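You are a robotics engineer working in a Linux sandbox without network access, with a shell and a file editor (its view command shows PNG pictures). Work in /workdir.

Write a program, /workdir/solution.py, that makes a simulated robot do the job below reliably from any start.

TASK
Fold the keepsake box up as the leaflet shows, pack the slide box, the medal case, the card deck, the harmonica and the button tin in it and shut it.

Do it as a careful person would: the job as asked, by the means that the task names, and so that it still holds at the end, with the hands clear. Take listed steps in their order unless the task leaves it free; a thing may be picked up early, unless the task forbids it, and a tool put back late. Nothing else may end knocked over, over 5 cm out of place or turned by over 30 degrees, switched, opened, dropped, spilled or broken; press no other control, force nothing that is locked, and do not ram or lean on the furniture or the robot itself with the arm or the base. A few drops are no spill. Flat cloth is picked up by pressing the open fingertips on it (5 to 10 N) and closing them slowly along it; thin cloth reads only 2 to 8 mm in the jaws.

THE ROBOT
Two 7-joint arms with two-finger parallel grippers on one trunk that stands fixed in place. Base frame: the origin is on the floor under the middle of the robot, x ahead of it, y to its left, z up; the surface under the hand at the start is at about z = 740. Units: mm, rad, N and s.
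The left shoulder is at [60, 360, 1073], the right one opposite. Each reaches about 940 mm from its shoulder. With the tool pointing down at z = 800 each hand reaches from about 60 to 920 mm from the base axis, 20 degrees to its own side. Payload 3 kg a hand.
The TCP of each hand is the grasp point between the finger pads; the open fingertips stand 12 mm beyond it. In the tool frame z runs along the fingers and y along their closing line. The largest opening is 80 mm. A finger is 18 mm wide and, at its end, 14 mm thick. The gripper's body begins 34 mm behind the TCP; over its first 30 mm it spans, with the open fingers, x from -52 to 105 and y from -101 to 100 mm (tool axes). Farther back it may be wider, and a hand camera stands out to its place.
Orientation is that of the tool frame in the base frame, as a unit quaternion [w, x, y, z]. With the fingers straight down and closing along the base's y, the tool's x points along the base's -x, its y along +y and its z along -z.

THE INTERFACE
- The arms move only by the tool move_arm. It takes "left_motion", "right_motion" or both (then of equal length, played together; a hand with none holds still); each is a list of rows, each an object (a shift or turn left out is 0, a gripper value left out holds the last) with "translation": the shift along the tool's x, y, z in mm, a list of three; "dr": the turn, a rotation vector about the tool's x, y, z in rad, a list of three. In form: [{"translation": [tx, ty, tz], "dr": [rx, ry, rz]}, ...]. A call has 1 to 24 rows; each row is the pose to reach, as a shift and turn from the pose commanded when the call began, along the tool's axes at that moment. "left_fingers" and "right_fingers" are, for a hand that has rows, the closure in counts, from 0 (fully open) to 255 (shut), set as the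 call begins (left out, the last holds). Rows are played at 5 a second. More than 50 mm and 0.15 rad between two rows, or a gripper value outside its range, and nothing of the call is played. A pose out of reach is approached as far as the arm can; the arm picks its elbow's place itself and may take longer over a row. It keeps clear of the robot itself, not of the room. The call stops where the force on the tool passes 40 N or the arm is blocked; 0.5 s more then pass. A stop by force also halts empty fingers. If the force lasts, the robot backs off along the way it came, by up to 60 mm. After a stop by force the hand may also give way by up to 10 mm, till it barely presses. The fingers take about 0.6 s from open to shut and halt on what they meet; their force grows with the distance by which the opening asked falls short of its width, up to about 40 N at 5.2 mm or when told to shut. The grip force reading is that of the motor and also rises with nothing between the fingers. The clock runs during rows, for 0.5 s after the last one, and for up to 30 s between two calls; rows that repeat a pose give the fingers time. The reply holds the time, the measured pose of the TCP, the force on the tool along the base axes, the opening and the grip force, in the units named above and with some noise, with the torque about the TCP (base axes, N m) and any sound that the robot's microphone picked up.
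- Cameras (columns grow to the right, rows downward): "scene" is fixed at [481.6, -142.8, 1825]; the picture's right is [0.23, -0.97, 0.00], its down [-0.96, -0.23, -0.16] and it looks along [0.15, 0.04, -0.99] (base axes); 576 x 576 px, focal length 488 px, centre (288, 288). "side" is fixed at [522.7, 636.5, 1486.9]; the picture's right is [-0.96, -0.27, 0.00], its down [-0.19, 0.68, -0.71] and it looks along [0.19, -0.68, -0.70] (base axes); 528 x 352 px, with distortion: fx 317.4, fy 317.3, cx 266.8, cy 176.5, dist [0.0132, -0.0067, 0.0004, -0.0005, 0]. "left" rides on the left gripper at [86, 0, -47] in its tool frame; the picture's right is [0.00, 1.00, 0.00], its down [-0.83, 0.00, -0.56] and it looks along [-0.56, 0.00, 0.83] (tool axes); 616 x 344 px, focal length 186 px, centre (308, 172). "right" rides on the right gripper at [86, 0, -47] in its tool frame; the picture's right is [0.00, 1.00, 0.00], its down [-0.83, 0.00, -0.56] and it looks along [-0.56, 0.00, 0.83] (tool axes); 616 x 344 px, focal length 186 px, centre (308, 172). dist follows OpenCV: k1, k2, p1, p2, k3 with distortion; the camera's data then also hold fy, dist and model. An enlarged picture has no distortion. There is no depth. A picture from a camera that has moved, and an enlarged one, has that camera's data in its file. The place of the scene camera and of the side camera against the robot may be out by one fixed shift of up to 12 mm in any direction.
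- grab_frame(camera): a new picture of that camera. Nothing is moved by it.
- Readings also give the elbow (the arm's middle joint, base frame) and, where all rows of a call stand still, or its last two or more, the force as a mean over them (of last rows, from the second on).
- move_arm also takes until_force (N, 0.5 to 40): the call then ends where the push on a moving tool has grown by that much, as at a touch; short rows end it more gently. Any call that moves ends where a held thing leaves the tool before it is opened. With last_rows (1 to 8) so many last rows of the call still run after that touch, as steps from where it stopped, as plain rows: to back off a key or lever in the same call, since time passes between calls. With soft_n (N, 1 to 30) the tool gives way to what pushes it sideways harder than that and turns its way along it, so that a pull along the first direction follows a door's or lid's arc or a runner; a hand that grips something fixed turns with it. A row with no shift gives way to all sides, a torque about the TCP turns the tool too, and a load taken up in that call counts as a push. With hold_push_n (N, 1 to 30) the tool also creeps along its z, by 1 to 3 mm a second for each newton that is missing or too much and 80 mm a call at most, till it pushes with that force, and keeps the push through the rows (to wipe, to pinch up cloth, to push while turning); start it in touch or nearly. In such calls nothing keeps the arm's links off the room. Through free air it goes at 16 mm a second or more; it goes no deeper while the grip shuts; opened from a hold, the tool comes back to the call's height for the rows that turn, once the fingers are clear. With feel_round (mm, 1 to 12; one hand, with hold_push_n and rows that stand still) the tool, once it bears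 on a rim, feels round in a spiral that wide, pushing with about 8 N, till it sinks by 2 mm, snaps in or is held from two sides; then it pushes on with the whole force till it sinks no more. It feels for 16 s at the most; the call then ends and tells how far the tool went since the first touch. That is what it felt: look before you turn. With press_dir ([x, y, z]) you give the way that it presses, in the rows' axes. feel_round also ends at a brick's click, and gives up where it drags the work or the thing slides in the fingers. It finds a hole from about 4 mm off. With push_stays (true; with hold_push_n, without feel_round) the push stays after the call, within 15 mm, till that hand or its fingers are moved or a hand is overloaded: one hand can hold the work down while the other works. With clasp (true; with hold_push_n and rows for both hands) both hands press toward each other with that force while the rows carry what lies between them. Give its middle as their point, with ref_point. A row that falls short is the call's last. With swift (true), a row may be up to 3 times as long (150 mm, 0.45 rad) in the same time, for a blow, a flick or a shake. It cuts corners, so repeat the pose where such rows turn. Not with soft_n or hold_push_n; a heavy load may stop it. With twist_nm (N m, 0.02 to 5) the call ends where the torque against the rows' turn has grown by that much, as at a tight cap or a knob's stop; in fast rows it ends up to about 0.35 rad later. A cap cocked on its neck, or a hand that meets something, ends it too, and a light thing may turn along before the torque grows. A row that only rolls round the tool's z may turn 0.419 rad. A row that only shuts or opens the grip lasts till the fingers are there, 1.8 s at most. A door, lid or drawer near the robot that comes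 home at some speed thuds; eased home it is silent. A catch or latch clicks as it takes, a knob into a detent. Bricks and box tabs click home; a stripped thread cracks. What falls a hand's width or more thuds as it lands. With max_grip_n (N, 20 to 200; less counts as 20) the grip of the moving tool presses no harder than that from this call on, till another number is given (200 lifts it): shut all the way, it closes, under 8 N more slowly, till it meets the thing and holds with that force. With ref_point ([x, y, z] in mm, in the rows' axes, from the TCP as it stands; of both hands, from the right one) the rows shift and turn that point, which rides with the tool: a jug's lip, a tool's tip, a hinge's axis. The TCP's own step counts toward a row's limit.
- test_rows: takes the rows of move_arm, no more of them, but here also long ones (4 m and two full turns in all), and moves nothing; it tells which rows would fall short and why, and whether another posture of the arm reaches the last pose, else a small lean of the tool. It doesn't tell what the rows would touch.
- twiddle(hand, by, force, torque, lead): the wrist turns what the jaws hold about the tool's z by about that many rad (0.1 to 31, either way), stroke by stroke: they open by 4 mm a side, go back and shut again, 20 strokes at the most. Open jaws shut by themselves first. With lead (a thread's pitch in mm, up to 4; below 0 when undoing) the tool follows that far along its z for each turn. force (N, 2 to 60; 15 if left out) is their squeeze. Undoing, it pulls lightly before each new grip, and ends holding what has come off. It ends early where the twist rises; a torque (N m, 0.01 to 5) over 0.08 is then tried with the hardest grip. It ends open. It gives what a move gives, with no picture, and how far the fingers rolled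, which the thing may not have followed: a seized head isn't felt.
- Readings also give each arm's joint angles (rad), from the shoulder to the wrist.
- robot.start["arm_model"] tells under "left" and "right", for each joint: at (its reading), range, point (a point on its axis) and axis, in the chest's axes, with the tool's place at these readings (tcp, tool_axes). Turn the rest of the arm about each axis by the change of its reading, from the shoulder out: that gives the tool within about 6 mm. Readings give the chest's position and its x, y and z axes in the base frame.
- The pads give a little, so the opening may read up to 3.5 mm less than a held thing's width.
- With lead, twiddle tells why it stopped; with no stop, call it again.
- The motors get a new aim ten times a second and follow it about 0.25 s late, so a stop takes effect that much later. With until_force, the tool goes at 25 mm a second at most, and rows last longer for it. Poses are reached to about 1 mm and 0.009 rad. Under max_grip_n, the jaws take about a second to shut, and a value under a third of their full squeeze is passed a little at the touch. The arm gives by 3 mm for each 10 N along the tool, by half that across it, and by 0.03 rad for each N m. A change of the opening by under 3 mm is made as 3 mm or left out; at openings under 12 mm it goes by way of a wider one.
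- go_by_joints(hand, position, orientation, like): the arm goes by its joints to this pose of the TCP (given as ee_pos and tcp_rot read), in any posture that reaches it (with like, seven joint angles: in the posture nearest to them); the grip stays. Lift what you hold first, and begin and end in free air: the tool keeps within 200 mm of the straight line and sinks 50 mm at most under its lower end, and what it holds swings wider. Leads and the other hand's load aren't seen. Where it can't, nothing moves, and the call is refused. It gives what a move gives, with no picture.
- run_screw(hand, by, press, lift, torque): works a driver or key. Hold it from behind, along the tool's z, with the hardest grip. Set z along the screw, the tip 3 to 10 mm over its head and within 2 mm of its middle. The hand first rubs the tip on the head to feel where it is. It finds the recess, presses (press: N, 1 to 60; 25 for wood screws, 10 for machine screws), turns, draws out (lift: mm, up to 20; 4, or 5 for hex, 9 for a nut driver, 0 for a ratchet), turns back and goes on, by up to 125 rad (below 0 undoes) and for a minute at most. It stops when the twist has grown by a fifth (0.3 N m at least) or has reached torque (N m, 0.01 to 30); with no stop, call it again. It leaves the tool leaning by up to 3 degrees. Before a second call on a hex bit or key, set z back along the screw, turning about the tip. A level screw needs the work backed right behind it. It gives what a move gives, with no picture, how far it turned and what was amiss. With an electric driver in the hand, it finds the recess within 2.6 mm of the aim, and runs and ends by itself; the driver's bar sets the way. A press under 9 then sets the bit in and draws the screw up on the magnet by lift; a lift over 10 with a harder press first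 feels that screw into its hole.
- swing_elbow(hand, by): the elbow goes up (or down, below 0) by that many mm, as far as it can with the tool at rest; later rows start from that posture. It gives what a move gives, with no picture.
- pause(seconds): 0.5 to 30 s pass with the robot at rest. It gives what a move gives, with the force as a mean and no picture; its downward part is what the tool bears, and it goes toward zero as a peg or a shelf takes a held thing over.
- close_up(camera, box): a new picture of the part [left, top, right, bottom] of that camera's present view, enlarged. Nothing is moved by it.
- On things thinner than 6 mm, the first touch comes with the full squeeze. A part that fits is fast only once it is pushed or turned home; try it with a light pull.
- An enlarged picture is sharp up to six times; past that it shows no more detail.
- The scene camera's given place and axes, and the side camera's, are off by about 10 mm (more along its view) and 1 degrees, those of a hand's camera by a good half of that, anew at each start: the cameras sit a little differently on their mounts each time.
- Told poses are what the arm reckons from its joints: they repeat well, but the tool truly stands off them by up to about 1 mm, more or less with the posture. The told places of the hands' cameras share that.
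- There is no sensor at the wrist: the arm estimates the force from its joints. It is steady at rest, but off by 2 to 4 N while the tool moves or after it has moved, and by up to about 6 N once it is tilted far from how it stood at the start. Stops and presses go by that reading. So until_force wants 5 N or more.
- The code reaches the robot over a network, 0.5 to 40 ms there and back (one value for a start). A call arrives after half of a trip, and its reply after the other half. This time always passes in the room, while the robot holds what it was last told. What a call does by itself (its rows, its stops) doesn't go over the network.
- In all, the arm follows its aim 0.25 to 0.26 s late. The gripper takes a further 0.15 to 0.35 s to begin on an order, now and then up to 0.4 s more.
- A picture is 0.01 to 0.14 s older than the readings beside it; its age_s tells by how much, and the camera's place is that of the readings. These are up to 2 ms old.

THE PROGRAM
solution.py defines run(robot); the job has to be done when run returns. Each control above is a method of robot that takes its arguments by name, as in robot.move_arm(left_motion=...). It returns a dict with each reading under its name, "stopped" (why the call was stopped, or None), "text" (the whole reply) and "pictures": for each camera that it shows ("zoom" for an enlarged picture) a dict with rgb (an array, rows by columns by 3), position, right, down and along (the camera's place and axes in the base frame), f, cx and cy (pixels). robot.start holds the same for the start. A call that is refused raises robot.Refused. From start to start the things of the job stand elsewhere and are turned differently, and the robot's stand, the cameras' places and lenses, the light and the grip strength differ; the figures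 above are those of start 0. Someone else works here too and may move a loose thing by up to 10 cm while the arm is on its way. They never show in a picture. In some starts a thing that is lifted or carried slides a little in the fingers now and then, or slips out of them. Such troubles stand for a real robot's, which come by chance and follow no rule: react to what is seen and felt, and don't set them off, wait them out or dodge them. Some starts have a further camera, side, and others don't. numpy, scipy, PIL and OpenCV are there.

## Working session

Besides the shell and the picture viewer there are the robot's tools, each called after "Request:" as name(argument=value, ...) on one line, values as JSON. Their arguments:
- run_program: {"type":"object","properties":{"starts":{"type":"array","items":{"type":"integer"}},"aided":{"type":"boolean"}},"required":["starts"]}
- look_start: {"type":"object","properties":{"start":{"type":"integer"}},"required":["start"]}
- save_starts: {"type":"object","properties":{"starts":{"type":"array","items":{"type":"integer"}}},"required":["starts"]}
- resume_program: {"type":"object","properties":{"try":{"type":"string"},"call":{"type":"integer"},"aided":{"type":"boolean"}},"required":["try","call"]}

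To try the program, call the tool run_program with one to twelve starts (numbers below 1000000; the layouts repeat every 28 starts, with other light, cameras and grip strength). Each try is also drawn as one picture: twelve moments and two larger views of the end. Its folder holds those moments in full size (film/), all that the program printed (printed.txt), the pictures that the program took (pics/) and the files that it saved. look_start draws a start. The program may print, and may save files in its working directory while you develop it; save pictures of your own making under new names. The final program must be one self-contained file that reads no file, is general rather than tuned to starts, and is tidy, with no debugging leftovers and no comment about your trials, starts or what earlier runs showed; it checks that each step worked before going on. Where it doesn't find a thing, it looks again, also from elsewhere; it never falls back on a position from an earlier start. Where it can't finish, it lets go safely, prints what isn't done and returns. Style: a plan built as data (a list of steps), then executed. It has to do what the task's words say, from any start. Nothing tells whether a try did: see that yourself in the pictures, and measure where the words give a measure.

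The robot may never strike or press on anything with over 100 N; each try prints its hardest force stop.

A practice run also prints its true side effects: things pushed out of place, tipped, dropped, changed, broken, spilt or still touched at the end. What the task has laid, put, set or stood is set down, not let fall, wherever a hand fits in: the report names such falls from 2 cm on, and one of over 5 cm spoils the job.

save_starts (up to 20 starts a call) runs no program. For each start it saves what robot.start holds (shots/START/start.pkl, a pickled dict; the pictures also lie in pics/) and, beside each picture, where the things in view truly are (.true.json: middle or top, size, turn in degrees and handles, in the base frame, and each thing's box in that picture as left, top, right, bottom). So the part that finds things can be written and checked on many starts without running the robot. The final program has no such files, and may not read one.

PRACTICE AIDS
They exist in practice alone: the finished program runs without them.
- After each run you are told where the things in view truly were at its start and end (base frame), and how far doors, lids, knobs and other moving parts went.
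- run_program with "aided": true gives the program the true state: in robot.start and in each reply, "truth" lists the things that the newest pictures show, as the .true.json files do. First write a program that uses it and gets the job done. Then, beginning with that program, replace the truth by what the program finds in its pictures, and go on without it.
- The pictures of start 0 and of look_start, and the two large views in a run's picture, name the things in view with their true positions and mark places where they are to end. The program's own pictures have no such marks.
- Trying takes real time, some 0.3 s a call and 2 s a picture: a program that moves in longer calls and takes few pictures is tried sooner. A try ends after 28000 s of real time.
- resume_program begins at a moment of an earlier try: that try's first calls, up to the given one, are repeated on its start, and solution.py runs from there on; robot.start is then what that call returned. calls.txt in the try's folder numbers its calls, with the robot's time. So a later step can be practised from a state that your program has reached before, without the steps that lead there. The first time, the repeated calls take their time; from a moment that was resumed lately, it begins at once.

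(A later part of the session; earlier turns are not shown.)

Request:
run_program(starts=[0,3,10,12], aided=true)

```text
start 0: the program ran to its end; ended at 1401 s after 1104 calls; force stops 0; side effects: none; picture: runs/085_start0/film.png
truly, at the start (base frame, mm): keepsake box middle [678.0, -171.0, 741.0], turned 12.0 degrees; slide box middle [614.0, 346.0, 750.0], turned 165.0 degrees; keepsake box inside top [678.0, -169.0, 743.0], turned 12.0 degrees; medal case middle [750.0, 326.0, 750.0], turned -110.0 degrees; card deck middle [568.0, -459.0, 749.0], turned -84.0 degrees; harmonica middle [729.0, -497.0, 749.0], turned 48.0 degrees; button tin middle [844.0, -459.0, 750.0], turned 35.0 degrees; keepsake box left lid wing middle [510.0, 63.0, 741.0], turned to 0.0 degrees (shut 90.0, open 0.0); keepsake box lid middle [626.0, 83.0, 741.0], turned to 0.0 degrees (shut 90.0, open 0.0); keepsake box left back ear middle [527.0, -68.0, 741.0], turned to 0.0 degrees (shut 90.0, open 0.0); keepsake box back wall middle [652.0, -41.0, 741.0], turned to -0.0 degrees (shut 90.0, open 0.0); keepsake box lid flap middle [601.0, 203.0, 741.0], turned to 0.0 degrees (shut 90.0, open 0.0); keepsake box right lid wing middle [740.0, 110.0, 741.0], turned to 0.0 degrees (shut 90.0, open 0.0); keepsake box left front ear middle [581.0, -326.0, 741.0], turned to -0.0 degrees (shut 90.0, open 0.0); keepsake box left side middle [554.0, -197.0, 741.0], turned to 0.0 degrees (shut 90.0, open 0.0); keepsake box right back ear middle [776.0, -16.0, 741.0], turned to 0.0 degrees (shut 90.0, open 0.0)
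truly, at the end (base frame, mm): keepsake box middle [588.0, -36.0, 741.0], turned -1.0 degrees; slide box middle [625.0, 470.0, 750.0], turned 179.0 degrees; keepsake box inside top [588.0, -34.0, 743.0], turned -1.0 degrees; medal case middle [632.0, 7.0, 753.0], turned 88.0 degrees; card deck middle [568.0, -459.0, 749.0], turned -84.0 degrees; harmonica middle [555.0, 30.0, 752.0], turned -1.0 degrees; button tin middle [844.0, -459.0, 750.0], turned 35.0 degrees; keepsake box lid flap middle [596.0, 335.0, 760.0], turned to 60.6 degrees (shut 90.0, open 0.0); keepsake box right lid wing middle [688.0, 225.0, 762.0], turned to 97.2 degrees (shut 90.0, open 0.0); keepsake box lid middle [593.0, 223.0, 742.0], turned to -0.0 degrees (shut 90.0, open 0.0); keepsake box left lid wing middle [499.0, 229.0, 762.0], turned to 96.9 degrees (shut 90.0, open 0.0); keepsake box left front ear middle [514.0, -138.0, 767.0], turned to 89.6 degrees (shut 90.0, open 0.0); keepsake box back wall middle [591.0, 96.0, 742.0], turned to 0.0 degrees (shut 90.0, open 0.0); keepsake box wall top middle [586.0, -139.0, 793.0], turned to 89.7 degrees (shut 90.0, open 0.0); keepsake box front wall middle [586.0, -143.0, 767.0], turned to 89.4 degrees (shut 90.0, open 0.0); keepsake box inner wall middle [586.0, -135.0, 767.0], turned to 89.5 degrees (shut 90.0, open 0.0)
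truly, parts that move: keepsake box left lid wing turns from 90 (shut) to 0 (open) degrees: 0 at the start, -3.4 to 164.8 on the way, 96.9 at the end; keepsake box lid turns from 90 (shut) to 0 (open) degrees: 0 at the start, 0 to 0.2 on the way, -0 at the end; keepsake box left back ear turns from 90 (shut) to 0 (open) degrees: 0 at the start, -76.3 to 149.9 on the way, 85.4 at the end; keepsake box back wall turns from 90 (shut) to 0 (open) degrees: -0 at the start, -0.2 to 0.7 on the way, 0 at the end; keepsake box lid flap turns from 90 (shut) to 0 (open) degrees: 0 at the start, 0 to 106.1 on the way, 60.6 at the end; keepsake box right lid wing turns from 90 (shut) to 0 (open) degrees: 0 at the start, 0 to 165.6 on the way, 97.2 at the end; keepsake box left front ear turns from 90 (shut) to 0 (open) degrees: -0 at the start, -75.8 to 143.5 on the way, 89.6 at the end; keepsake box left side turns from 90 (shut) to 0 (open) degrees: 0 at the start, 0 to 161.5 on the way, 90.3 at the end
GAVE UP pack the slide box out of reach call 1102 t 1398

start 3: the program ran to its end; ended at 1621 s after 1190 calls; force stops 2, the hardest at 47 N; side effects: none; picture: runs/085_start3/film.png
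truly, at the start (base frame, mm): keepsake box middle [671.0, 14.0, 741.0], turned -13.0 degrees; slide box middle [556.0, 502.0, 750.0], turned 146.0 degrees; keepsake box inside top [671.0, 16.0, 743.0], turned -13.0 degrees; medal case middle [727.0, 562.0, 750.0], turned -13.0 degrees; card deck middle [598.0, -293.0, 749.0], turned -10.0 degrees; harmonica middle [734.0, -314.0, 749.0], turned 112.0 degrees; button tin middle [853.0, -152.0, 750.0], turned -177.0 degrees; keepsake box left front ear middle [518.0, -87.0, 741.0], turned to -0.0 degrees (shut 90.0, open 0.0); keepsake box inner wall middle [629.0, -171.0, 741.0], turned to 0.0 degrees (shut 90.0, open 0.0); keepsake box wall top middle [635.0, -143.0, 741.0], turned to -0.0 degrees (shut 90.0, open 0.0); keepsake box front wall middle [642.0, -115.0, 741.0], turned to -0.0 degrees (shut 90.0, open 0.0); keepsake box left lid wing middle [615.0, 296.0, 741.0], turned to 0.0 degrees (shut 90.0, open 0.0); keepsake box left side middle [547.0, 42.0, 741.0], turned to 0.0 degrees (shut 90.0, open 0.0); keepsake box lid middle [728.0, 267.0, 741.0], turned to 0.0 degrees (shut 90.0, open 0.0); keepsake box left back ear middle [576.0, 171.0, 741.0], turned to 0.0 degrees (shut 90.0, open 0.0); keepsake box lid flap middle [755.0, 387.0, 741.0], turned to 0.0 degrees (shut 90.0, open 0.0)
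truly, at the end (base frame, mm): keepsake box middle [620.0, -206.0, 741.0], turned 0.0 degrees; slide box middle [660.0, -243.0, 753.0], turned 90.0 degrees; keepsake box inside top [620.0, -204.0, 743.0], turned 0.0 degrees; medal case middle [664.0, -160.0, 753.0], turned -90.0 degrees; card deck middle [581.0, -243.0, 752.0], turned 0.0 degrees; harmonica middle [584.0, -136.0, 752.0], turned 180.0 degrees; button tin middle [581.0, -184.0, 753.0], turned -86.0 degrees; keepsake box left front ear middle [548.0, -309.0, 767.0], turned to 89.6 degrees (shut 90.0, open 0.0); keepsake box left side middle [519.0, -206.0, 767.0], turned to 90.3 degrees (shut 90.0, open 0.0); keepsake box left lid wing middle [525.0, -202.0, 771.0], turned to 95.3 degrees (shut 90.0, open 0.0); keepsake box wall top middle [620.0, -310.0, 793.0], turned to 89.6 degrees (shut 90.0, open 0.0); keepsake box front wall middle [620.0, -313.0, 767.0], turned to 89.4 degrees (shut 90.0, open 0.0); keepsake box inner wall middle [620.0, -306.0, 767.0], turned to 89.6 degrees (shut 90.0, open 0.0); keepsake box lid flap middle [620.0, -301.0, 770.0], turned to 86.8 degrees (shut 90.0, open 0.0); keepsake box lid middle [620.0, -199.0, 792.0], turned to 92.9 degrees (shut 90.0, open 0.0); keepsake box right front ear middle [692.0, -309.0, 767.0], turned to 89.6 degrees (shut 90.0, open 0.0)
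truly, parts that move: keepsake box left front ear turns from 90 (shut) to 0 (open) degrees: -0 at the start, -77.3 to 143 on the way, 89.6 at the end; keepsake box inner wall turns from 90 (shut) to 0 (open) degrees: 0 at the start, -5.9 to 100.5 on the way, 89.6 at the end; keepsake box wall top turns from 90 (shut) to 0 (open) degrees: -0 at the start, -0.2 to 103.7 on the way, 89.6 at the end; keepsake box front wall turns from 90 (shut) to 0 (open) degrees: -0 at the start, -0.1 to 90.5 on the way, 89.4 at the end; keepsake box left lid wing turns from 90 (shut) to 0 (open) degrees: 0 at the start, -3.1 to 163.4 on the way, 95.3 at the end; keepsake box left side turns from 90 (shut) to 0 (open) degrees: 0 at the start, 0 to 162 on the way, 90.3 at the end; keepsake box lid turns from 90 (shut) to 0 (open) degrees: 0 at the start, 0 to 92.9 on the way, 92.9 at the end; keepsake box left back ear turns from 90 (shut) to 0 (open) degrees: 0 at the start, -77.7 to 150.5 on the way, 89.5 at the end
DONE call 1190 t 1621 real 1781

start 10: the program ran to its end; ended at 1581 s after 1150 calls; force stops 1, the hardest at 40 N; side effects: none; picture: runs/085_start10/film.png
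truly, at the start (base frame, mm): keepsake box middle [622.0, -43.0, 741.0], turned -4.0 degrees; slide box middle [656.0, 464.0, 750.0], turned 52.0 degrees; keepsake box inside top [622.0, -42.0, 743.0], turned -4.0 degrees; medal case middle [811.0, 419.0, 750.0], turned -10.0 degrees; card deck middle [537.0, -503.0, 749.0], turned -175.0 degrees; harmonica middle [652.0, -360.0, 749.0], turned 114.0 degrees; button tin middle [883.0, -291.0, 750.0], turned -138.0 degrees; keepsake box inner wall middle [607.0, -232.0, 741.0], turned to 0.0 degrees (shut 90.0, open 0.0); keepsake box left front ear middle [485.0, -166.0, 741.0], turned to -0.0 degrees (shut 90.0, open 0.0); keepsake box wall top middle [610.0, -204.0, 741.0], turned to -0.0 degrees (shut 90.0, open 0.0); keepsake box left back ear middle [505.0, 97.0, 741.0], turned to 0.0 degrees (shut 90.0, open 0.0); keepsake box back wall middle [632.0, 88.0, 741.0], turned to -0.0 degrees (shut 90.0, open 0.0); keepsake box front wall middle [612.0, -175.0, 741.0], turned to -0.0 degrees (shut 90.0, open 0.0); keepsake box left lid wing middle [524.0, 227.0, 741.0], turned to 0.0 degrees (shut 90.0, open 0.0); keepsake box lid middle [641.0, 215.0, 741.0], turned to 0.0 degrees (shut 90.0, open 0.0); keepsake box left side middle [495.0, -34.0, 741.0], turned to 0.0 degrees (shut 90.0, open 0.0)
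truly, at the end (base frame, mm): keepsake box middle [618.0, -205.0, 741.0], turned 0.0 degrees; slide box middle [657.0, -244.0, 753.0], turned -90.0 degrees; keepsake box inside top [618.0, -204.0, 743.0], turned 0.0 degrees; medal case middle [662.0, -162.0, 753.0], turned -90.0 degrees; card deck middle [580.0, -242.0, 752.0], turned 180.0 degrees; harmonica middle [584.0, -137.0, 752.0], turned 180.0 degrees; button tin middle [579.0, -182.0, 753.0], turned -48.0 degrees; keepsake box left lid wing middle [524.0, 58.0, 762.0], turned to 96.1 degrees (shut 90.0, open 0.0); keepsake box lid middle [619.0, 54.0, 741.0], turned to -0.0 degrees (shut 90.0, open 0.0); keepsake box lid flap middle [619.0, 166.0, 760.0], turned to 61.2 degrees (shut 90.0, open 0.0); keepsake box right lid wing middle [714.0, 57.0, 762.0], turned to 96.3 degrees (shut 90.0, open 0.0); keepsake box back wall middle [619.0, -73.0, 741.0], turned to 0.0 degrees (shut 90.0, open 0.0); keepsake box left back ear middle [546.0, -99.0, 767.0], turned to 83.5 degrees (shut 90.0, open 0.0); keepsake box right back ear middle [692.0, -100.0, 767.0], turned to 86.3 degrees (shut 90.0, open 0.0); keepsake box left side middle [517.0, -205.0, 767.0], turned to 90.5 degrees (shut 90.0, open 0.0); keepsake box right side middle [720.0, -205.0, 767.0], turned to 90.3 degrees (shut 90.0, open 0.0)
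truly, parts that move: keepsake box inner wall turns from 90 (shut) to 0 (open) degrees: 0 at the start, -6 to 100.3 on the way, 89.2 at the end; keepsake box left front ear turns from 90 (shut) to 0 (open) degrees: -0 at the start, -76 to 144.7 on the way, 89.6 at the end; keepsake box wall top turns from 90 (shut) to 0 (open) degrees: -0 at the start, -0.2 to 106.9 on the way, 90 at the end; keepsake box left back ear turns from 90 (shut) to 0 (open) degrees: 0 at the start, -76.4 to 149.9 on the way, 83.5 at the end; keepsake box back wall turns from 90 (shut) to 0 (open) degrees: -0 at the start, -0.3 to 1.3 on the way, 0 at the end; keepsake box front wall turns from 90 (shut) to 0 (open) degrees: -0 at the start, -0 to 90.5 on the way, 89.4 at the end; keepsake box left lid wing turns from 90 (shut) to 0 (open) degrees: 0 at the start, 0 to 164.3 on the way, 96.1 at the end; keepsake box lid turns from 90 (shut) to 0 (open) degrees: 0 at the start, 0 to 0.2 on the way, -0 at the end
GAVE UP raise the back wall and the lid out of reach call 1148 t 1579

start 12: the program ran to its end; ended at 1454 s after 1108 calls; force stops 0; side effects: none; picture: runs/085_start12/film.png
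truly, at the start (base frame, mm): keepsake box middle [708.0, 6.0, 741.0], turned -173.0 degrees; slide box middle [570.0, 421.0, 750.0], turned 119.0 degrees; keepsake box inside top [708.0, 4.0, 743.0], turned -173.0 degrees; medal case middle [722.0, 385.0, 750.0], turned 34.0 degrees; card deck middle [524.0, -358.0, 749.0], turned 102.0 degrees; harmonica middle [511.0, -193.0, 749.0], turned 77.0 degrees; button tin middle [907.0, -398.0, 750.0], turned 85.0 degrees; keepsake box right lid wing middle [623.0, -269.0, 741.0], turned to 0.0 degrees (shut 90.0, open 0.0); keepsake box right front ear middle [566.0, 122.0, 741.0], turned to -0.0 degrees (shut 90.0, open 0.0); keepsake box lid middle [739.0, -252.0, 741.0], turned to 0.0 degrees (shut 90.0, open 0.0); keepsake box right back ear middle [598.0, -140.0, 741.0], turned to 0.0 degrees (shut 90.0, open 0.0); keepsake box inner wall middle [685.0, 194.0, 741.0], turned to 0.0 degrees (shut 90.0, open 0.0); keepsake box wall top middle [688.0, 166.0, 741.0], turned to -0.0 degrees (shut 90.0, open 0.0); keepsake box front wall middle [692.0, 137.0, 741.0], turned to -0.0 degrees (shut 90.0, open 0.0); keepsake box lid flap middle [754.0, -373.0, 741.0], turned to 0.0 degrees (shut 90.0, open 0.0); keepsake box right side middle [582.0, -10.0, 741.0], turned to 0.0 degrees (shut 90.0, open 0.0)
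truly, at the end (base frame, mm): keepsake box middle [594.0, 31.0, 741.0], turned 179.0 degrees; slide box middle [634.0, 69.0, 753.0], turned 89.0 degrees; keepsake box inside top [594.0, 30.0, 743.0], turned 179.0 degrees; medal case middle [637.0, -12.0, 753.0], turned -91.0 degrees; card deck middle [556.0, 67.0, 752.0], turned 179.0 degrees; harmonica middle [558.0, -37.0, 752.0], turned -1.0 degrees; button tin middle [553.0, 6.0, 753.0], turned 173.0 degrees; keepsake box right lid wing middle [496.0, -231.0, 762.0], turned to 94.7 degrees (shut 90.0, open 0.0); keepsake box right back ear middle [521.0, -75.0, 766.0], turned to 82.6 degrees (shut 90.0, open 0.0); keepsake box lid middle [592.0, -228.0, 742.0], turned to -0.0 degrees (shut 90.0, open 0.0); keepsake box lid flap middle [591.0, -340.0, 760.0], turned to 58.9 degrees (shut 90.0, open 0.0); keepsake box back wall middle [593.0, -101.0, 741.0], turned to 0.0 degrees (shut 90.0, open 0.0); keepsake box right side middle [493.0, 32.0, 767.0], turned to 91.5 degrees (shut 90.0, open 0.0); keepsake box left lid wing middle [686.0, -232.0, 762.0], turned to 96.4 degrees (shut 90.0, open 0.0); keepsake box left back ear middle [666.0, -74.0, 767.0], turned to 86.2 degrees (shut 90.0, open 0.0); keepsake box left side middle [695.0, 30.0, 767.0], turned to 90.3 degrees (shut 90.0, open 0.0)
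truly, parts that move: keepsake box right lid wing turns from 90 (shut) to 0 (open) degrees: 0 at the start, 0 to 161.6 on the way, 94.7 at the end; keepsake box right front ear turns from 90 (shut) to 0 (open) degrees: -0 at the start, -74.6 to 145.4 on the way, 89.6 at the end; keepsake box lid turns from 90 (shut) to 0 (open) degrees: 0 at the start, 0 to 0.1 on the way, -0 at the end; keepsake box right back ear turns from 90 (shut) to 0 (open) degrees: 0 at the start, -75 to 149 on the way, 82.6 at the end; keepsake box inner wall turns from 90 (shut) to 0 (open) degrees: 0 at the start, -5.9 to 100.9 on the way, 89.1 at the end; keepsake box wall top turns from 90 (shut) to 0 (open) degrees: -0 at the start, -0.2 to 101.6 on the way, 90.1 at the end; keepsake box front wall turns from 90 (shut) to 0 (open) degrees: -0 at the start, -0.1 to 90.6 on the way, 89.5 at the end; keepsake box lid flap turns from 90 (shut) to 0 (open) degrees: 0 at the start, 0 to 103.5 on the way, 58.9 at the end
GAVE UP pack the button tin stopped in row 2 (right hand): the arm was blocked (forearm on something outside); the commanded pose is now the measured one call 1106 t 1451
```

```bash
cd /workdir
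for s in 0 3 10 12; do echo "== $s"; grep -E "STOP|extra|CHEAT|FAILED|GAVE|REFUSED|let_go|seek|look_again" runs/085_start$s/log.txt | grep -v "changed by as much\|held thing left\|< " | cut -c1-210 | sed -e 's/[nf][bf]e=[0-9]* //g'; grep STEP runs/085_start$s/log.txt | awk '{printf "%s:%s(%s) ", $4,$2,$1}'; echo; done
```

```text
== 0
#638 814s   extra {'heard': 'click, click'}
#1057 1328s   extra {'left hand out of reach, approached as far as the arm can': 'row 14 (row 14: joint 1 at its end (1 is at the shoulder); short by 35.0 mm and 0.105 rad)'}
#1057 1328s  > let_go
#1075 1357s   extra {'left hand out of reach, approached as far as the arm can': 'row 14 (row 14: joint 1 at its end (1 is at the shoulder); short by 36.0 mm and 0.105 rad)'}
#1075 1357s  > let_go
#1093 1384s   extra {'left hand out of reach, approached as far as the arm can': 'row 14 (row 14: joint 1 at its end (1 is at the shoulder); short by 36.0 mm and 0.105 rad)'}
#1093 1384s  > let_go
#1102 1398s GAVE UP out of reach
#1102 1398s  > let_go
0:0s(#0) 1:5s(#6) 2:28s(#25) 3:54s(#45) 4:63s(#52) 5:103s(#79) 6:217s(#178) 7:234s(#191) 8:357s(#300) 9:446s(#369) 10:511s(#409) 11:575s(#449) 12:743s(#592) 13:790s(#624) 14:832s(#657) 15:989s(#791) 16:1146s(#919) 17:1242s(#997) 18:1267s(#1015) 19:1309s(#1046) 
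== 3
#614 830s  > let_go
#623 839s   CHEAT ['wall top', 'inner wall']
#651 882s   extra {'heard': 'click, click'}
#875 1183s   STOP move_arm stopped in row 3 (left hand): the force on the tool passed its limit at 47 N (the readings are  | T 586 -26 0 NS=90 NW=37 FS=90 FWg=96
#895 1203s   STOP move_arm stopped in row 3 (left hand): the force on the tool passed its limit at 40 N (the readings are  | T 598 -32 -4 NS=90 NW=65 FS=90 FWg=96
0:0s(#0) 1:5s(#6) 2:27s(#25) 3:52s(#45) 4:60s(#52) 5:96s(#79) 6:235s(#181) 7:251s(#194) 8:382s(#290) 9:468s(#357) 10:532s(#395) 11:596s(#433) 12:770s(#571) 13:813s(#602) 14:900s(#670) 15:1088s(#811) 16:1248s(#937) 17:1382s(#1035) 18:1406s(#1053) 19:1433s(#1072) 20:1460s(#1091) 21:1487s(#1110) 22:1523s(#1139) 23:1540s(#1151) 24:1572s(#1163) 25:1618s(#1189) 
== 10
#659 909s   extra {'heard': 'click, click'}
#860 1190s   STOP move_arm stopped in row 2 (left hand): the force on the tool passed its limit at 40 N (the readings are  | T 596 -33 1 NS=90 NW=32 FS=90 FWg=96
#1130 1558s   CHEAT ['flap']
#1131 1560s   extra {'right hand out of reach, approached as far as the arm can': 'row 3 (row 3: joint 1 at its end (1 is at the shoulder); short by 41.0 mm and 0.122 rad)'}
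#1131 1560s  > let_go
#1137 1566s   CHEAT ['flap']
#1138 1568s   extra {'right hand out of reach, approached as far as the arm can': 'row 2 (row 2: joint 1 at its end (1 is at the shoulder); short by 4.0 mm and 0.017 rad)'}
#1138 1568s  > let_go
#1144 1574s   CHEAT ['flap']
#1145 1575s   extra {'right hand out of reach, approached as far as the arm can': 'row 2 (row 2: joint 1 at its end (1 is at the shoulder); short by 4.0 mm and 0.017 rad)'}
#1145 1575s  > let_go
#1148 1579s GAVE UP out of reach
#1148 1579s  > let_go
0:0s(#0) 1:5s(#6) 2:29s(#25) 3:54s(#45) 4:63s(#52) 5:63s(#52) 6:233s(#178) 7:247s(#191) 8:432s(#322) 9:536s(#402) 10:598s(#441) 11:662s(#479) 12:835s(#612) 13:883s(#644) 14:929s(#679) 15:1139s(#828) 16:1258s(#918) 17:1381s(#1000) 18:1405s(#1018) 19:1432s(#1037) 20:1476s(#1068) 21:1503s(#1087) 22:1538s(#1115) 23:1555s(#1127) 
== 12
#386 490s   CHEAT ['far back ear']
#624 828s   extra {'heard': 'click, click'}
#1027 1339s   sight harmonica FAILED [558.7  37.4   0.6] err [ 0.7  0.4 -0.4] [0.2]
#1027 1339s  > seek harmonica
#1096 1434s   sight button tin FAILED [553.6  -6.5  90.9] err [ 0.6 -0.5 83.9] [0.39]
#1096 1434s  > seek button tin
#1098 1438s   STOP move_arm stopped in row 8 (right hand): the arm was blocked (forearm on something outside); the commande | T 594 -31 1 FL=59 NS=92 NW=95 FS=90 FWg=96
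#1098 1438s   extra {'the right forearm leant on something, up to 75 N': '', 'hardest press of base, trunk or arm so far': '34 N'}
#1098 1438s  > let_go
#1099 1440s   extra {'the right forearm leant on something, up to 34 N': '', 'hardest press of base, trunk or arm so far': '34 N'}
#1100 1443s   extra {'hardest press of base, trunk or arm so far': '34 N'}
#1101 1444s   STOP move_arm stopped in row 2 (right hand): the arm was blocked (forearm on something outside); the commande | T 594 -31 1 FL=59 NS=92 NW=95 FS=90 FWg=96
#1101 1444s   extra {'the right forearm leant on something, up to 22 N': '', 'hardest press of base, trunk or arm so far': '34 N'}
#1101 1444s  > let_go
#1102 1446s   extra {'hardest press of base, trunk or arm so far': '34 N'}
#1103 1447s   extra {'hardest press of base, trunk or arm so far': '34 N'}
#1104 1448s   STOP move_arm stopped in row 2 (right hand): the arm was blocked (forearm on something outside); the commande | T 594 -31 1 FL=59 NS=92 NW=95 FS=90 FWg=96
#1104 1448s   extra {'the right forearm leant on something, up to 51 N': '', 'hardest press of base, trunk or arm so far': '37 N'}
#1104 1448s  > let_go
#1105 1450s   extra {'hardest press of base, trunk or arm so far': '37 N'}
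#1106 1451s   extra {'hardest press of base, trunk or arm so far': '37 N'}
#1106 1451s GAVE UP stopped in row 2 (right hand): the arm was blocked (forearm on something outside); the commanded pose is now the measured one
#1106 1451s  > let_go
#1107 1452s   extra {'hardest press of base, trunk or arm so far': '37 N'}
#1108 1454s   extra {'hardest press of base, trunk or arm so far': '37 N'}
0:0s(#0) 1:5s(#6) 2:29s(#25) 3:54s(#45) 4:63s(#52) 5:104s(#79) 6:219s(#176) 7:236s(#189) 8:365s(#293) 9:455s(#362) 10:517s(#401) 11:581s(#440) 12:753s(#578) 13:800s(#609) 14:848s(#643) 15:1082s(#820) 16:1191s(#914) 17:1282s(#989) 18:1311s(#1008) 19:1347s(#1032) 20:1372s(#1049) 21:1399s(#1068) 
```

View /workdir/runs/085_start3/film.png

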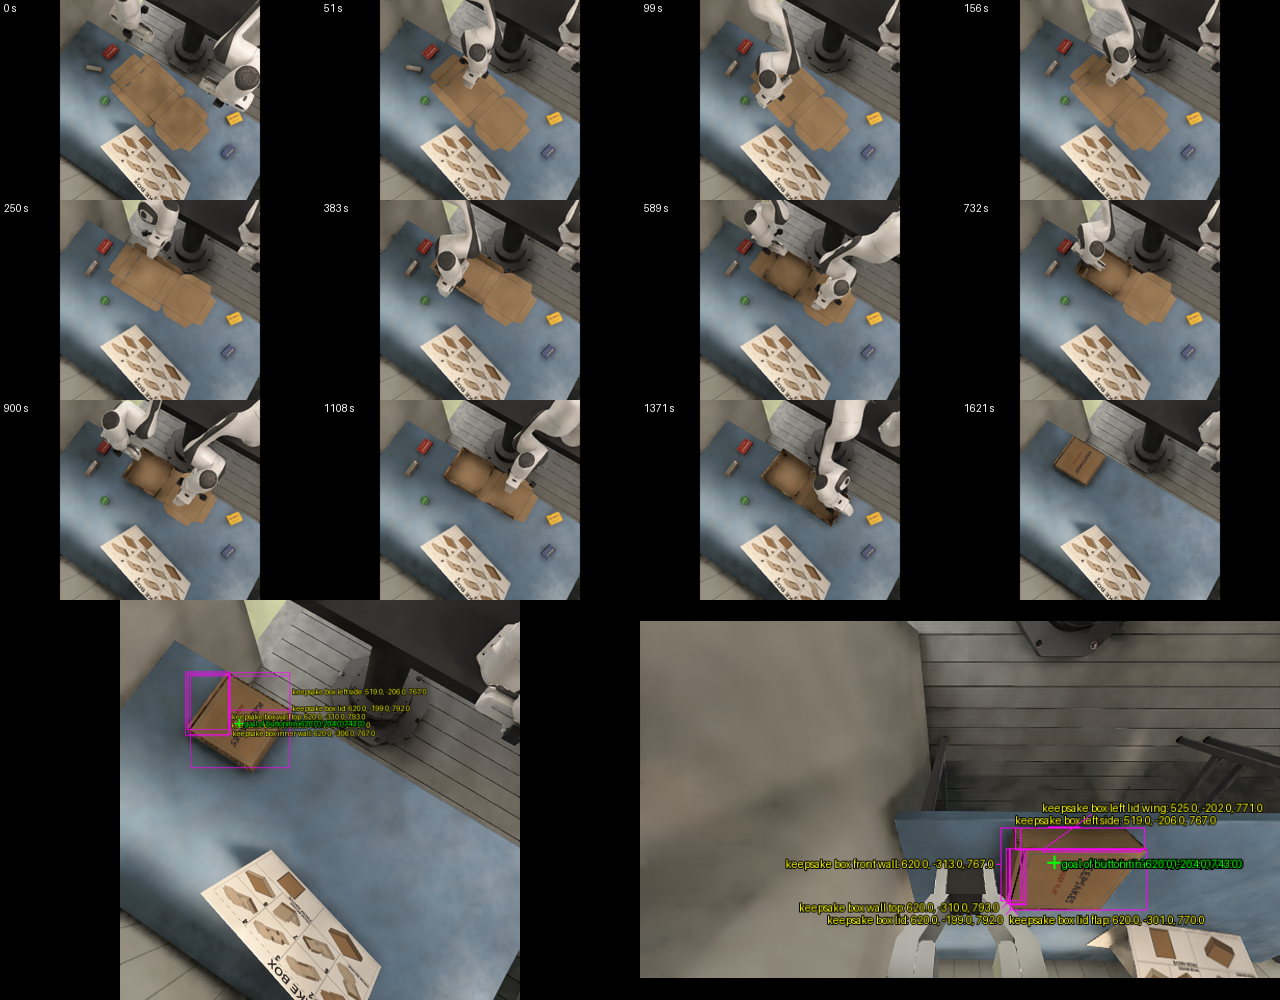

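```bash
cd /workdir; wc -l src/*.py dev/*.py; cat src/a_base.py src/b_model.py
```

```text
   237 src/a_base.py
   124 src/b_model.py
   236 src/c_vision.py
   107 src/d_things.py
   164 src/e_pinch.py
   391 src/f_job.py
   387 src/g_fold.py
    13 dev/clr.py
    19 dev/e1.py
    17 dev/e10.py
     7 dev/e11.py
     8 dev/e12.py
     6 dev/e13.py
    21 dev/e14.py
    13 dev/e15.py
    11 dev/e16.py
     6 dev/e17.py
    18 dev/e18.py
    12 dev/e19.py
    22 dev/e2.py
    12 dev/e20.py
    11 dev/e21.py
     9 dev/e22.py
     9 dev/e23.py
    16 dev/e24.py
    17 dev/e25.py
    12 dev/e26.py
    10 dev/e27.py
    18 dev/e28.py
    22 dev/e29.py
    23 dev/e3.py
     4 dev/e30.py
    14 dev/e31.py
    15 dev/e4.py
     8 dev/e5.py
    25 dev/e6.py
    15 dev/e7.py
    13 dev/e8.py
     9 dev/e9.py
    10 dev/ed.py
   396 dev/fold.py
    66 dev/kin.py
   133 dev/lib.py
    26 dev/mk.py
    76 dev/mock.py
    13 dev/mont.py
    53 dev/off.py
    21 dev/remeasure.py
     2 dev/trace.py
   236 dev/wrap.py
  3113 total
"""Fold the keepsake box, pack the five keepsakes in it and shut it.

Lengths are in mm, angles in degrees, forces in N. All is worked out for a blank whose lid
lies to the robot's left; for one that lies the other way round, the room is mirrored.

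The blank's own frame has its origin on the table under the middle of the base, x across the
blank (away from the robot) and y along it, from the front wall to the lid.
"""
from collections import namedtuple

import cv2
import numpy as np
from scipy.spatial.transform import Rotation

TABLE = 740.0
HANDS = ('left', 'right')
OTHER = {'left': 'right', 'right': 'left'}
SIDE = {'left': 1, 'right': -1}
SHOULDER = {hand: np.array([60.0, 360.0 * SIDE[hand], 1073.0]) for hand in HANDS}
REACH = 775.0                       # from the shoulder, in plan, with the fingers on the table
DOWN = np.diag([-1.0, 1.0, -1.0])   # fingers down, closing along y, camera toward the robot
UP = np.array([0.0, 0.0, 1.0])
TIP = 11.7                          # the fingertips' end, beyond the TCP
FINGER = 13.5                       # a fingertip's thickness
HALF_FINGER = 8.75                  # half its width


class Stopped(Exception):
    """A move ended short of its goal."""


class GiveUp(Exception):
    """A step could not be done."""


def turn(axis, angle):
    """The rotation by angle about a unit axis."""
    x, y, z = axis
    cross = np.array([[0, -z, y], [z, 0, -x], [-y, x, 0]], float)
    angle = np.radians(angle)
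    return np.eye(3) + np.sin(angle) * cross + (1 - np.cos(angle)) * cross @ cross


def rx(angle):
    return turn((1, 0, 0), angle)


def ry(angle):
    return turn((0, 1, 0), angle)


def rz(angle):
    return turn((0, 0, 1), angle)


def unit(angle):
    return np.array([np.cos(np.radians(angle)), np.sin(np.radians(angle))])


def heading(vector):
    return float(np.degrees(np.arctan2(vector[1], vector[0])))


def wrap(angle, period=360.0):
    return (angle + period / 2) % period - period / 2


def reach(hand, point):
    return float(np.linalg.norm((np.asarray(point)[:2] - SHOULDER[hand][:2])))


def tip_pose(point, rotation, x=0.0, y=0.0):
    """The pose that brings the point (x, y) of the plane of the fingertips to point."""
    return np.asarray(point, float) - rotation @ [x, y, TIP], rotation


def raised(pose, height):
    return pose[0] + UP * height, pose[1]


# ---------------------------------------------------------------------------------- the arms

class Arms:
    """Moves the hands to poses (position, rotation) given in the base frame."""

    def __init__(self, robot):
        self.robot = robot
        self.reply = robot.start
        self.flip = np.eye(3)
        self.name = {hand: hand for hand in HANDS}
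        self.aim = {hand: self.pose(hand) for hand in HANDS}
        self.clicks = 0

    def mirror(self):
        """From now on, see the room mirrored left to right."""
        self.flip = np.diag([1.0, -1.0, 1.0])
        self.name = OTHER
        old = self.aim
        self.aim = {OTHER[hand]: (self.flip @ p, self.flip @ r @ self.flip) for hand, (p, r) in old.items()}

    def read(self, hand, what):
        return self.reply[f'{self.name[hand]}_{what}']

    def pose(self, hand):
        w, x, y, z = self.read(hand, 'tcp_rot')
        rotation = Rotation.from_quat([x, y, z, w]).as_matrix()
        return self.flip @ self.read(hand, 'ee_pos'), self.flip @ rotation @ self.flip

    def force(self, hand):
        return self.flip @ self.read(hand, 'contact_force')

    def gap(self, hand):
        return self.read(hand, 'finger_gap')

    def call(self, control, **options):
        self.reply = getattr(self.robot, control)(**options)
        self.clicks += str(self.reply.get('heard', '')).count('click')

    def pause(self, seconds):
        self.call('pause', seconds=seconds)

    def picture(self, hand):
        """A picture from the hand at rest in free air."""
        self.pause(0.5)
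        self.aim[hand] = self.pose(hand)
        return self.robot.grab_frame(camera=self.name[hand])['pictures'][self.name[hand]]

    def play(self, hand, poses, gap=None, **options):
        """One call of move_arm, with a row for each pose."""
        name = self.name[hand]
        if gap is not None:
            options[f'{name}_fingers'] = int(round(255 * (1 - np.clip(gap, 0, 80) / 80)))
        for _ in range(4):
            origin, axes = self.aim[hand]
            rows = [{'translation': (self.flip @ axes.T @ (p - origin)).tolist(),
                     'dr': Rotation.from_matrix(self.flip @ axes.T @ r @ self.flip).as_rotvec().tolist()}
                    for p, r in poses]
            self.call('move_arm', **{f'{name}_motion': rows}, **options)
            why = self.reply['stopped']
            if not why and any(key.startswith(name) and 'out of reach' in key for key in self.reply):
                why = 'out of reach'
            if not why:
                self.aim[hand] = poses[-1]
                return
            here = self.aim[hand] = self.pose(hand)
            if 'held thing left' not in why:
                break
            nearest = np.argmin([np.linalg.norm(p - here[0]) + 100 * np.linalg.norm(r - here[1]) for p, r in poses])
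            poses = poses[nearest:]
        raise Stopped(why)

    def move(self, hand, poses, gap=None, step=40.0, swing=7.5, **options):
        """Go through the poses in straight lines, in rows of at most step mm and swing degrees."""
        rows = []
        p0, r0 = self.aim[hand]
        for p, r in poses:
            spin = Rotation.from_matrix(r0.T @ r).as_rotvec()
            span = max(np.linalg.norm(p - p0) / step, np.degrees(np.linalg.norm(spin)) / swing)
            count = max(1, int(np.ceil(span - 1e-6)))
            for part in np.arange(1, count + 1) / count:
                rows.append((p0 + (p - p0) * part, r0 @ Rotation.from_rotvec(spin * part).as_matrix()))
            p0, r0 = p, r
        for first in range(0, len(rows), 24):
            self.play(hand, rows[first:first + 24], gap, **options)

    def shift(self, hand, offset, gap=None, **options):
        p, r = self.aim[hand]
        self.move(hand, [(p + offset, r)], gap, **options)

    def grip(self, hand, gap, rows=4, **options):
        """Open or shut the fingers. A jolt as they meet something is no reason to stop."""
        pose = self.aim[hand]
        try:
            self.play(hand, [pose] * rows, gap, **options)
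        except Stopped:
            self.play(hand, [pose] * rows, gap, **options)

    def touch(self, hand, pose, force=7):
        """Go slowly to pose; True if the hand met something on the way."""
        try:
            self.move(hand, [pose], step=5, until_force=force)
        except Stopped:
            return True
        return False

    def inward(self, hand):
        way = (SHOULDER[hand] - self.aim[hand][0]) * [1, 1, 0]
        return way / np.linalg.norm(way)

    def trim(self, hand, wanted, limit):
        """The shift that brings the force on the tool toward wanted, given how the arm yields."""
        shift = (self.force(hand) - wanted) * [0.13, 0.13, 0.3]
        shift -= 0.22 * shift[2] * self.inward(hand)
        return shift * min(1.0, limit / (np.linalg.norm(shift) + 1e-9))

    def bear(self, hand, wanted, limit=3.5, steps=12):
        """Sink in small steps till the force on the tool is as wanted."""
        for _ in range(steps):
            if self.force(hand)[2] > wanted[2] - 2:
                return
            self.shift(hand, self.trim(hand, wanted, limit))

    def rise(self, hand, height, gap=None):
        """Go straight up out of a contact."""
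        self.shift(hand, UP * height, gap)
        self.aim[hand] = self.pose(hand)

    def lift(self, hand, height, gap=None):
        """Rise till the TCP is at least height above the table."""
        rise = TABLE + height - self.aim[hand][0][2]
        if rise > 1:
            self.shift(hand, UP * rise, gap)

    def travel(self, hand, pose, gap=None, height=105.0):
        """Go to pose over the top of everything, turning the wrist by way of its middle."""
        p0, r0 = self.aim[hand]
        p1, r1 = pose
        way = []
        if p0[2] < TABLE + height - 1:
            self.lift(hand, height)
            p0 = self.aim[hand][0]
        above = np.append(p1[:2], max(p1[2], TABLE + height))
        start, end = heading(-r0[:, 0]), heading(-r1[:, 0])
        if abs(end - start) > 130:
            way.append(((p0 + above) / 2, rz((start + end) / 2) @ DOWN))
        way.append((above, r1))
        if above[2] > p1[2]:
            way.append(pose)
        self.move(hand, way, gap)

    def park(self, hand):
        """Wait to the side, where the other arm has room."""
        pose = np.array([350.0, 410.0 * SIDE[hand], TABLE + 230]), DOWN
        if np.linalg.norm(self.aim[hand][0] - pose[0]) > 5:
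            self.travel(hand, pose, height=130)


# --------------------------------------------------------------------------------- the blank

Panel = namedtuple('Panel', 'parent hinge out length pieces')     # the pieces are convex outlines


def both_halves(half):
    return half + [(-x, y) for x, y in reversed(half)]


def cut_blank():
    """The panels of the flat blank, each after the one that it hangs on."""
    def strip(parent, start, end, half_widths, *more):
        outline = both_halves(list(zip(half_widths, (start, end))))
        return Panel(parent, (0, start), (0, np.sign(end)), abs(end - start), [outline, *more])

    tabs = [[(s * 38, -212), (s * 73, -212), (s * 73, -217), (s * 38, -217)] for s in (-1, 1)]
    panels = {
        'base': Panel(None, None, None, None, [both_halves([(101.6, -106.5), (101.6, 106.5)])]),
        'front wall': strip('base', -106.5, -157.6, (101.6, 101.6)),
        'wall top': strip('front wall', -157.6, -164.1, (98.8, 98.8)),
        'inner wall': strip('wall top', -164.1, -214.0, (99.0, 96.2), *tabs),
        'back wall': strip('base', 106.5, 157.6, (101.6, 101.6)),
        'lid': strip('back wall', 157.6, 360.5, (97.0, 97.0)),
        'flap': strip('lid', 360.5, 404.6, (93.0, 80.5)),
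    }
    for name, s in (('near', -1), ('far', 1)):
        side = [(101.6, -103.2), (153.0, -103.2), (153.0, 103.2), (101.6, 103.2)]
        panels[f'{name} side'] = Panel('base', (s * 101.6, 0), (s, 0), 51.4, [[(s * x, y) for x, y in side]])
        for end, e in (('front', -1), ('back', 1)):
            ear = [(104.8, 103.2), (150.8, 103.2), (150.8, 144.0), (140.5, 163.0), (104.8, 163.0)]
            panels[f'{name} {end} ear'] = Panel(f'{name} side', (s * 127, e * 103.2), (0, e), 59.8,
                                                [[(s * x, e * y) for x, y in ear]])
        wing = [(97.0, 163.0), (114.0, 171.5), (129.0, 190.0), (140.2, 212.0), (140.2, 338.5), (97.0, 355.5)]
        panels[f'{name} wing'] = Panel('lid', (s * 97, 240), (s, 0), 43.2, [[(s * x, y) for x, y in wing]])
    return panels


PANELS = cut_blank()
HINGES = [name for name, panel in PANELS.items() if panel.parent]
INDEX = {name: 3 + i for i, name in enumerate(HINGES)}     # a state is x, y, yaw and the hinges' angles
HALF_CARD = 1.5


def rim(outline, spacing=9.0):
    """Points round a panel's outline, the outline's direction at each, and which are corners."""
    corners = np.array([(x, y, 0.0) for x, y in outline])
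    points, ways, is_corner = [], [], []
    for a, b in zip(corners, np.roll(corners, -1, axis=0)):
        length = np.linalg.norm(b - a)
        count = max(2, int(round(length / spacing)))
        points += [a + (b - a) * i / count for i in range(count)]
        ways += [(b - a) / length] * count
        is_corner += [True] + [False] * (count - 1)
    return np.array(points), np.array(ways), np.array(is_corner)


RIMS = [(i, rim(outline)) for i, panel in enumerate(PANELS.values()) for outline in panel.pieces]
RIM_POINT, RIM_WAY, RIM_CORNER = (np.concatenate(part) for part in zip(*(parts for _, parts in RIMS)))
RIM_PANEL = np.concatenate([np.full(len(parts[0]), i) for i, parts in RIMS])
RIM_PARTS = np.split(np.arange(len(RIM_POINT)), np.cumsum([len(parts[0]) for _, parts in RIMS])[:-1])


def unfold(state):
    """Where each panel lies: its rotation and its offset, as two arrays."""
    placed = {'base': (rz(state[2]), np.array([state[0], state[1], TABLE + HALF_CARD]))}
    for name in HINGES:
        panel = PANELS[name]
        rotation, offset = placed[panel.parent]
        angle = state[INDEX[name]]
        if angle:
            fold = turn((panel.out[1], -panel.out[0], 0), angle)
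            hinge = np.array([*panel.hinge, 0.0])
            rotation, offset = rotation @ fold, offset + rotation @ (hinge - fold @ hinge)
        placed[name] = rotation, offset
    return tuple(np.array(part) for part in zip(*placed.values()))


def place(frames, points, panels):
    rotations, offsets = frames
    return np.einsum('nij,nj->ni', rotations[panels], points) + offsets[panels]


def faces(state):
    """The rim points of the card's lower and upper faces."""
    frames = unfold(state)
    middle = place(frames, RIM_POINT, RIM_PANEL)
    normal = HALF_CARD * frames[0][RIM_PANEL, :, 2]
    return np.stack([middle - normal, middle + normal])


def distance_to_blank(points, pose):
    """The least distance, in plan, from the points to a flat blank at pose."""
    local = (points - pose[:2]) @ rz(pose[2])[:2, :2]
    return min(np.linalg.norm(np.maximum(abs(local - middle) - half, 0), axis=1).min()
               for middle, half in (((0, 0), (153, 160)), ((0, 257), (140, 93)), ((0, 93.5), (97, 309.5))))


class Blank:
    """What is known of the blank: where it lies and how far each crease is bent."""

    def __init__(self):
        self.state = np.zeros(3 + len(HINGES))

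    def __getitem__(self, hinge):
        return float(self.state[INDEX[hinge]])

    def __setitem__(self, hinge, angle):
        self.state[INDEX[hinge]] = angle

    @property
    def yaw(self):
        return float(self.state[2])

    @property
    def axes(self):
        return rz(self.yaw)

    def point(self, x, y, z=0.0):
        return np.array([self.state[0], self.state[1], TABLE]) + self.axes @ [x, y, z]

    def local(self, points):
        return (points - self.point(0, 0)) @ self.axes
```

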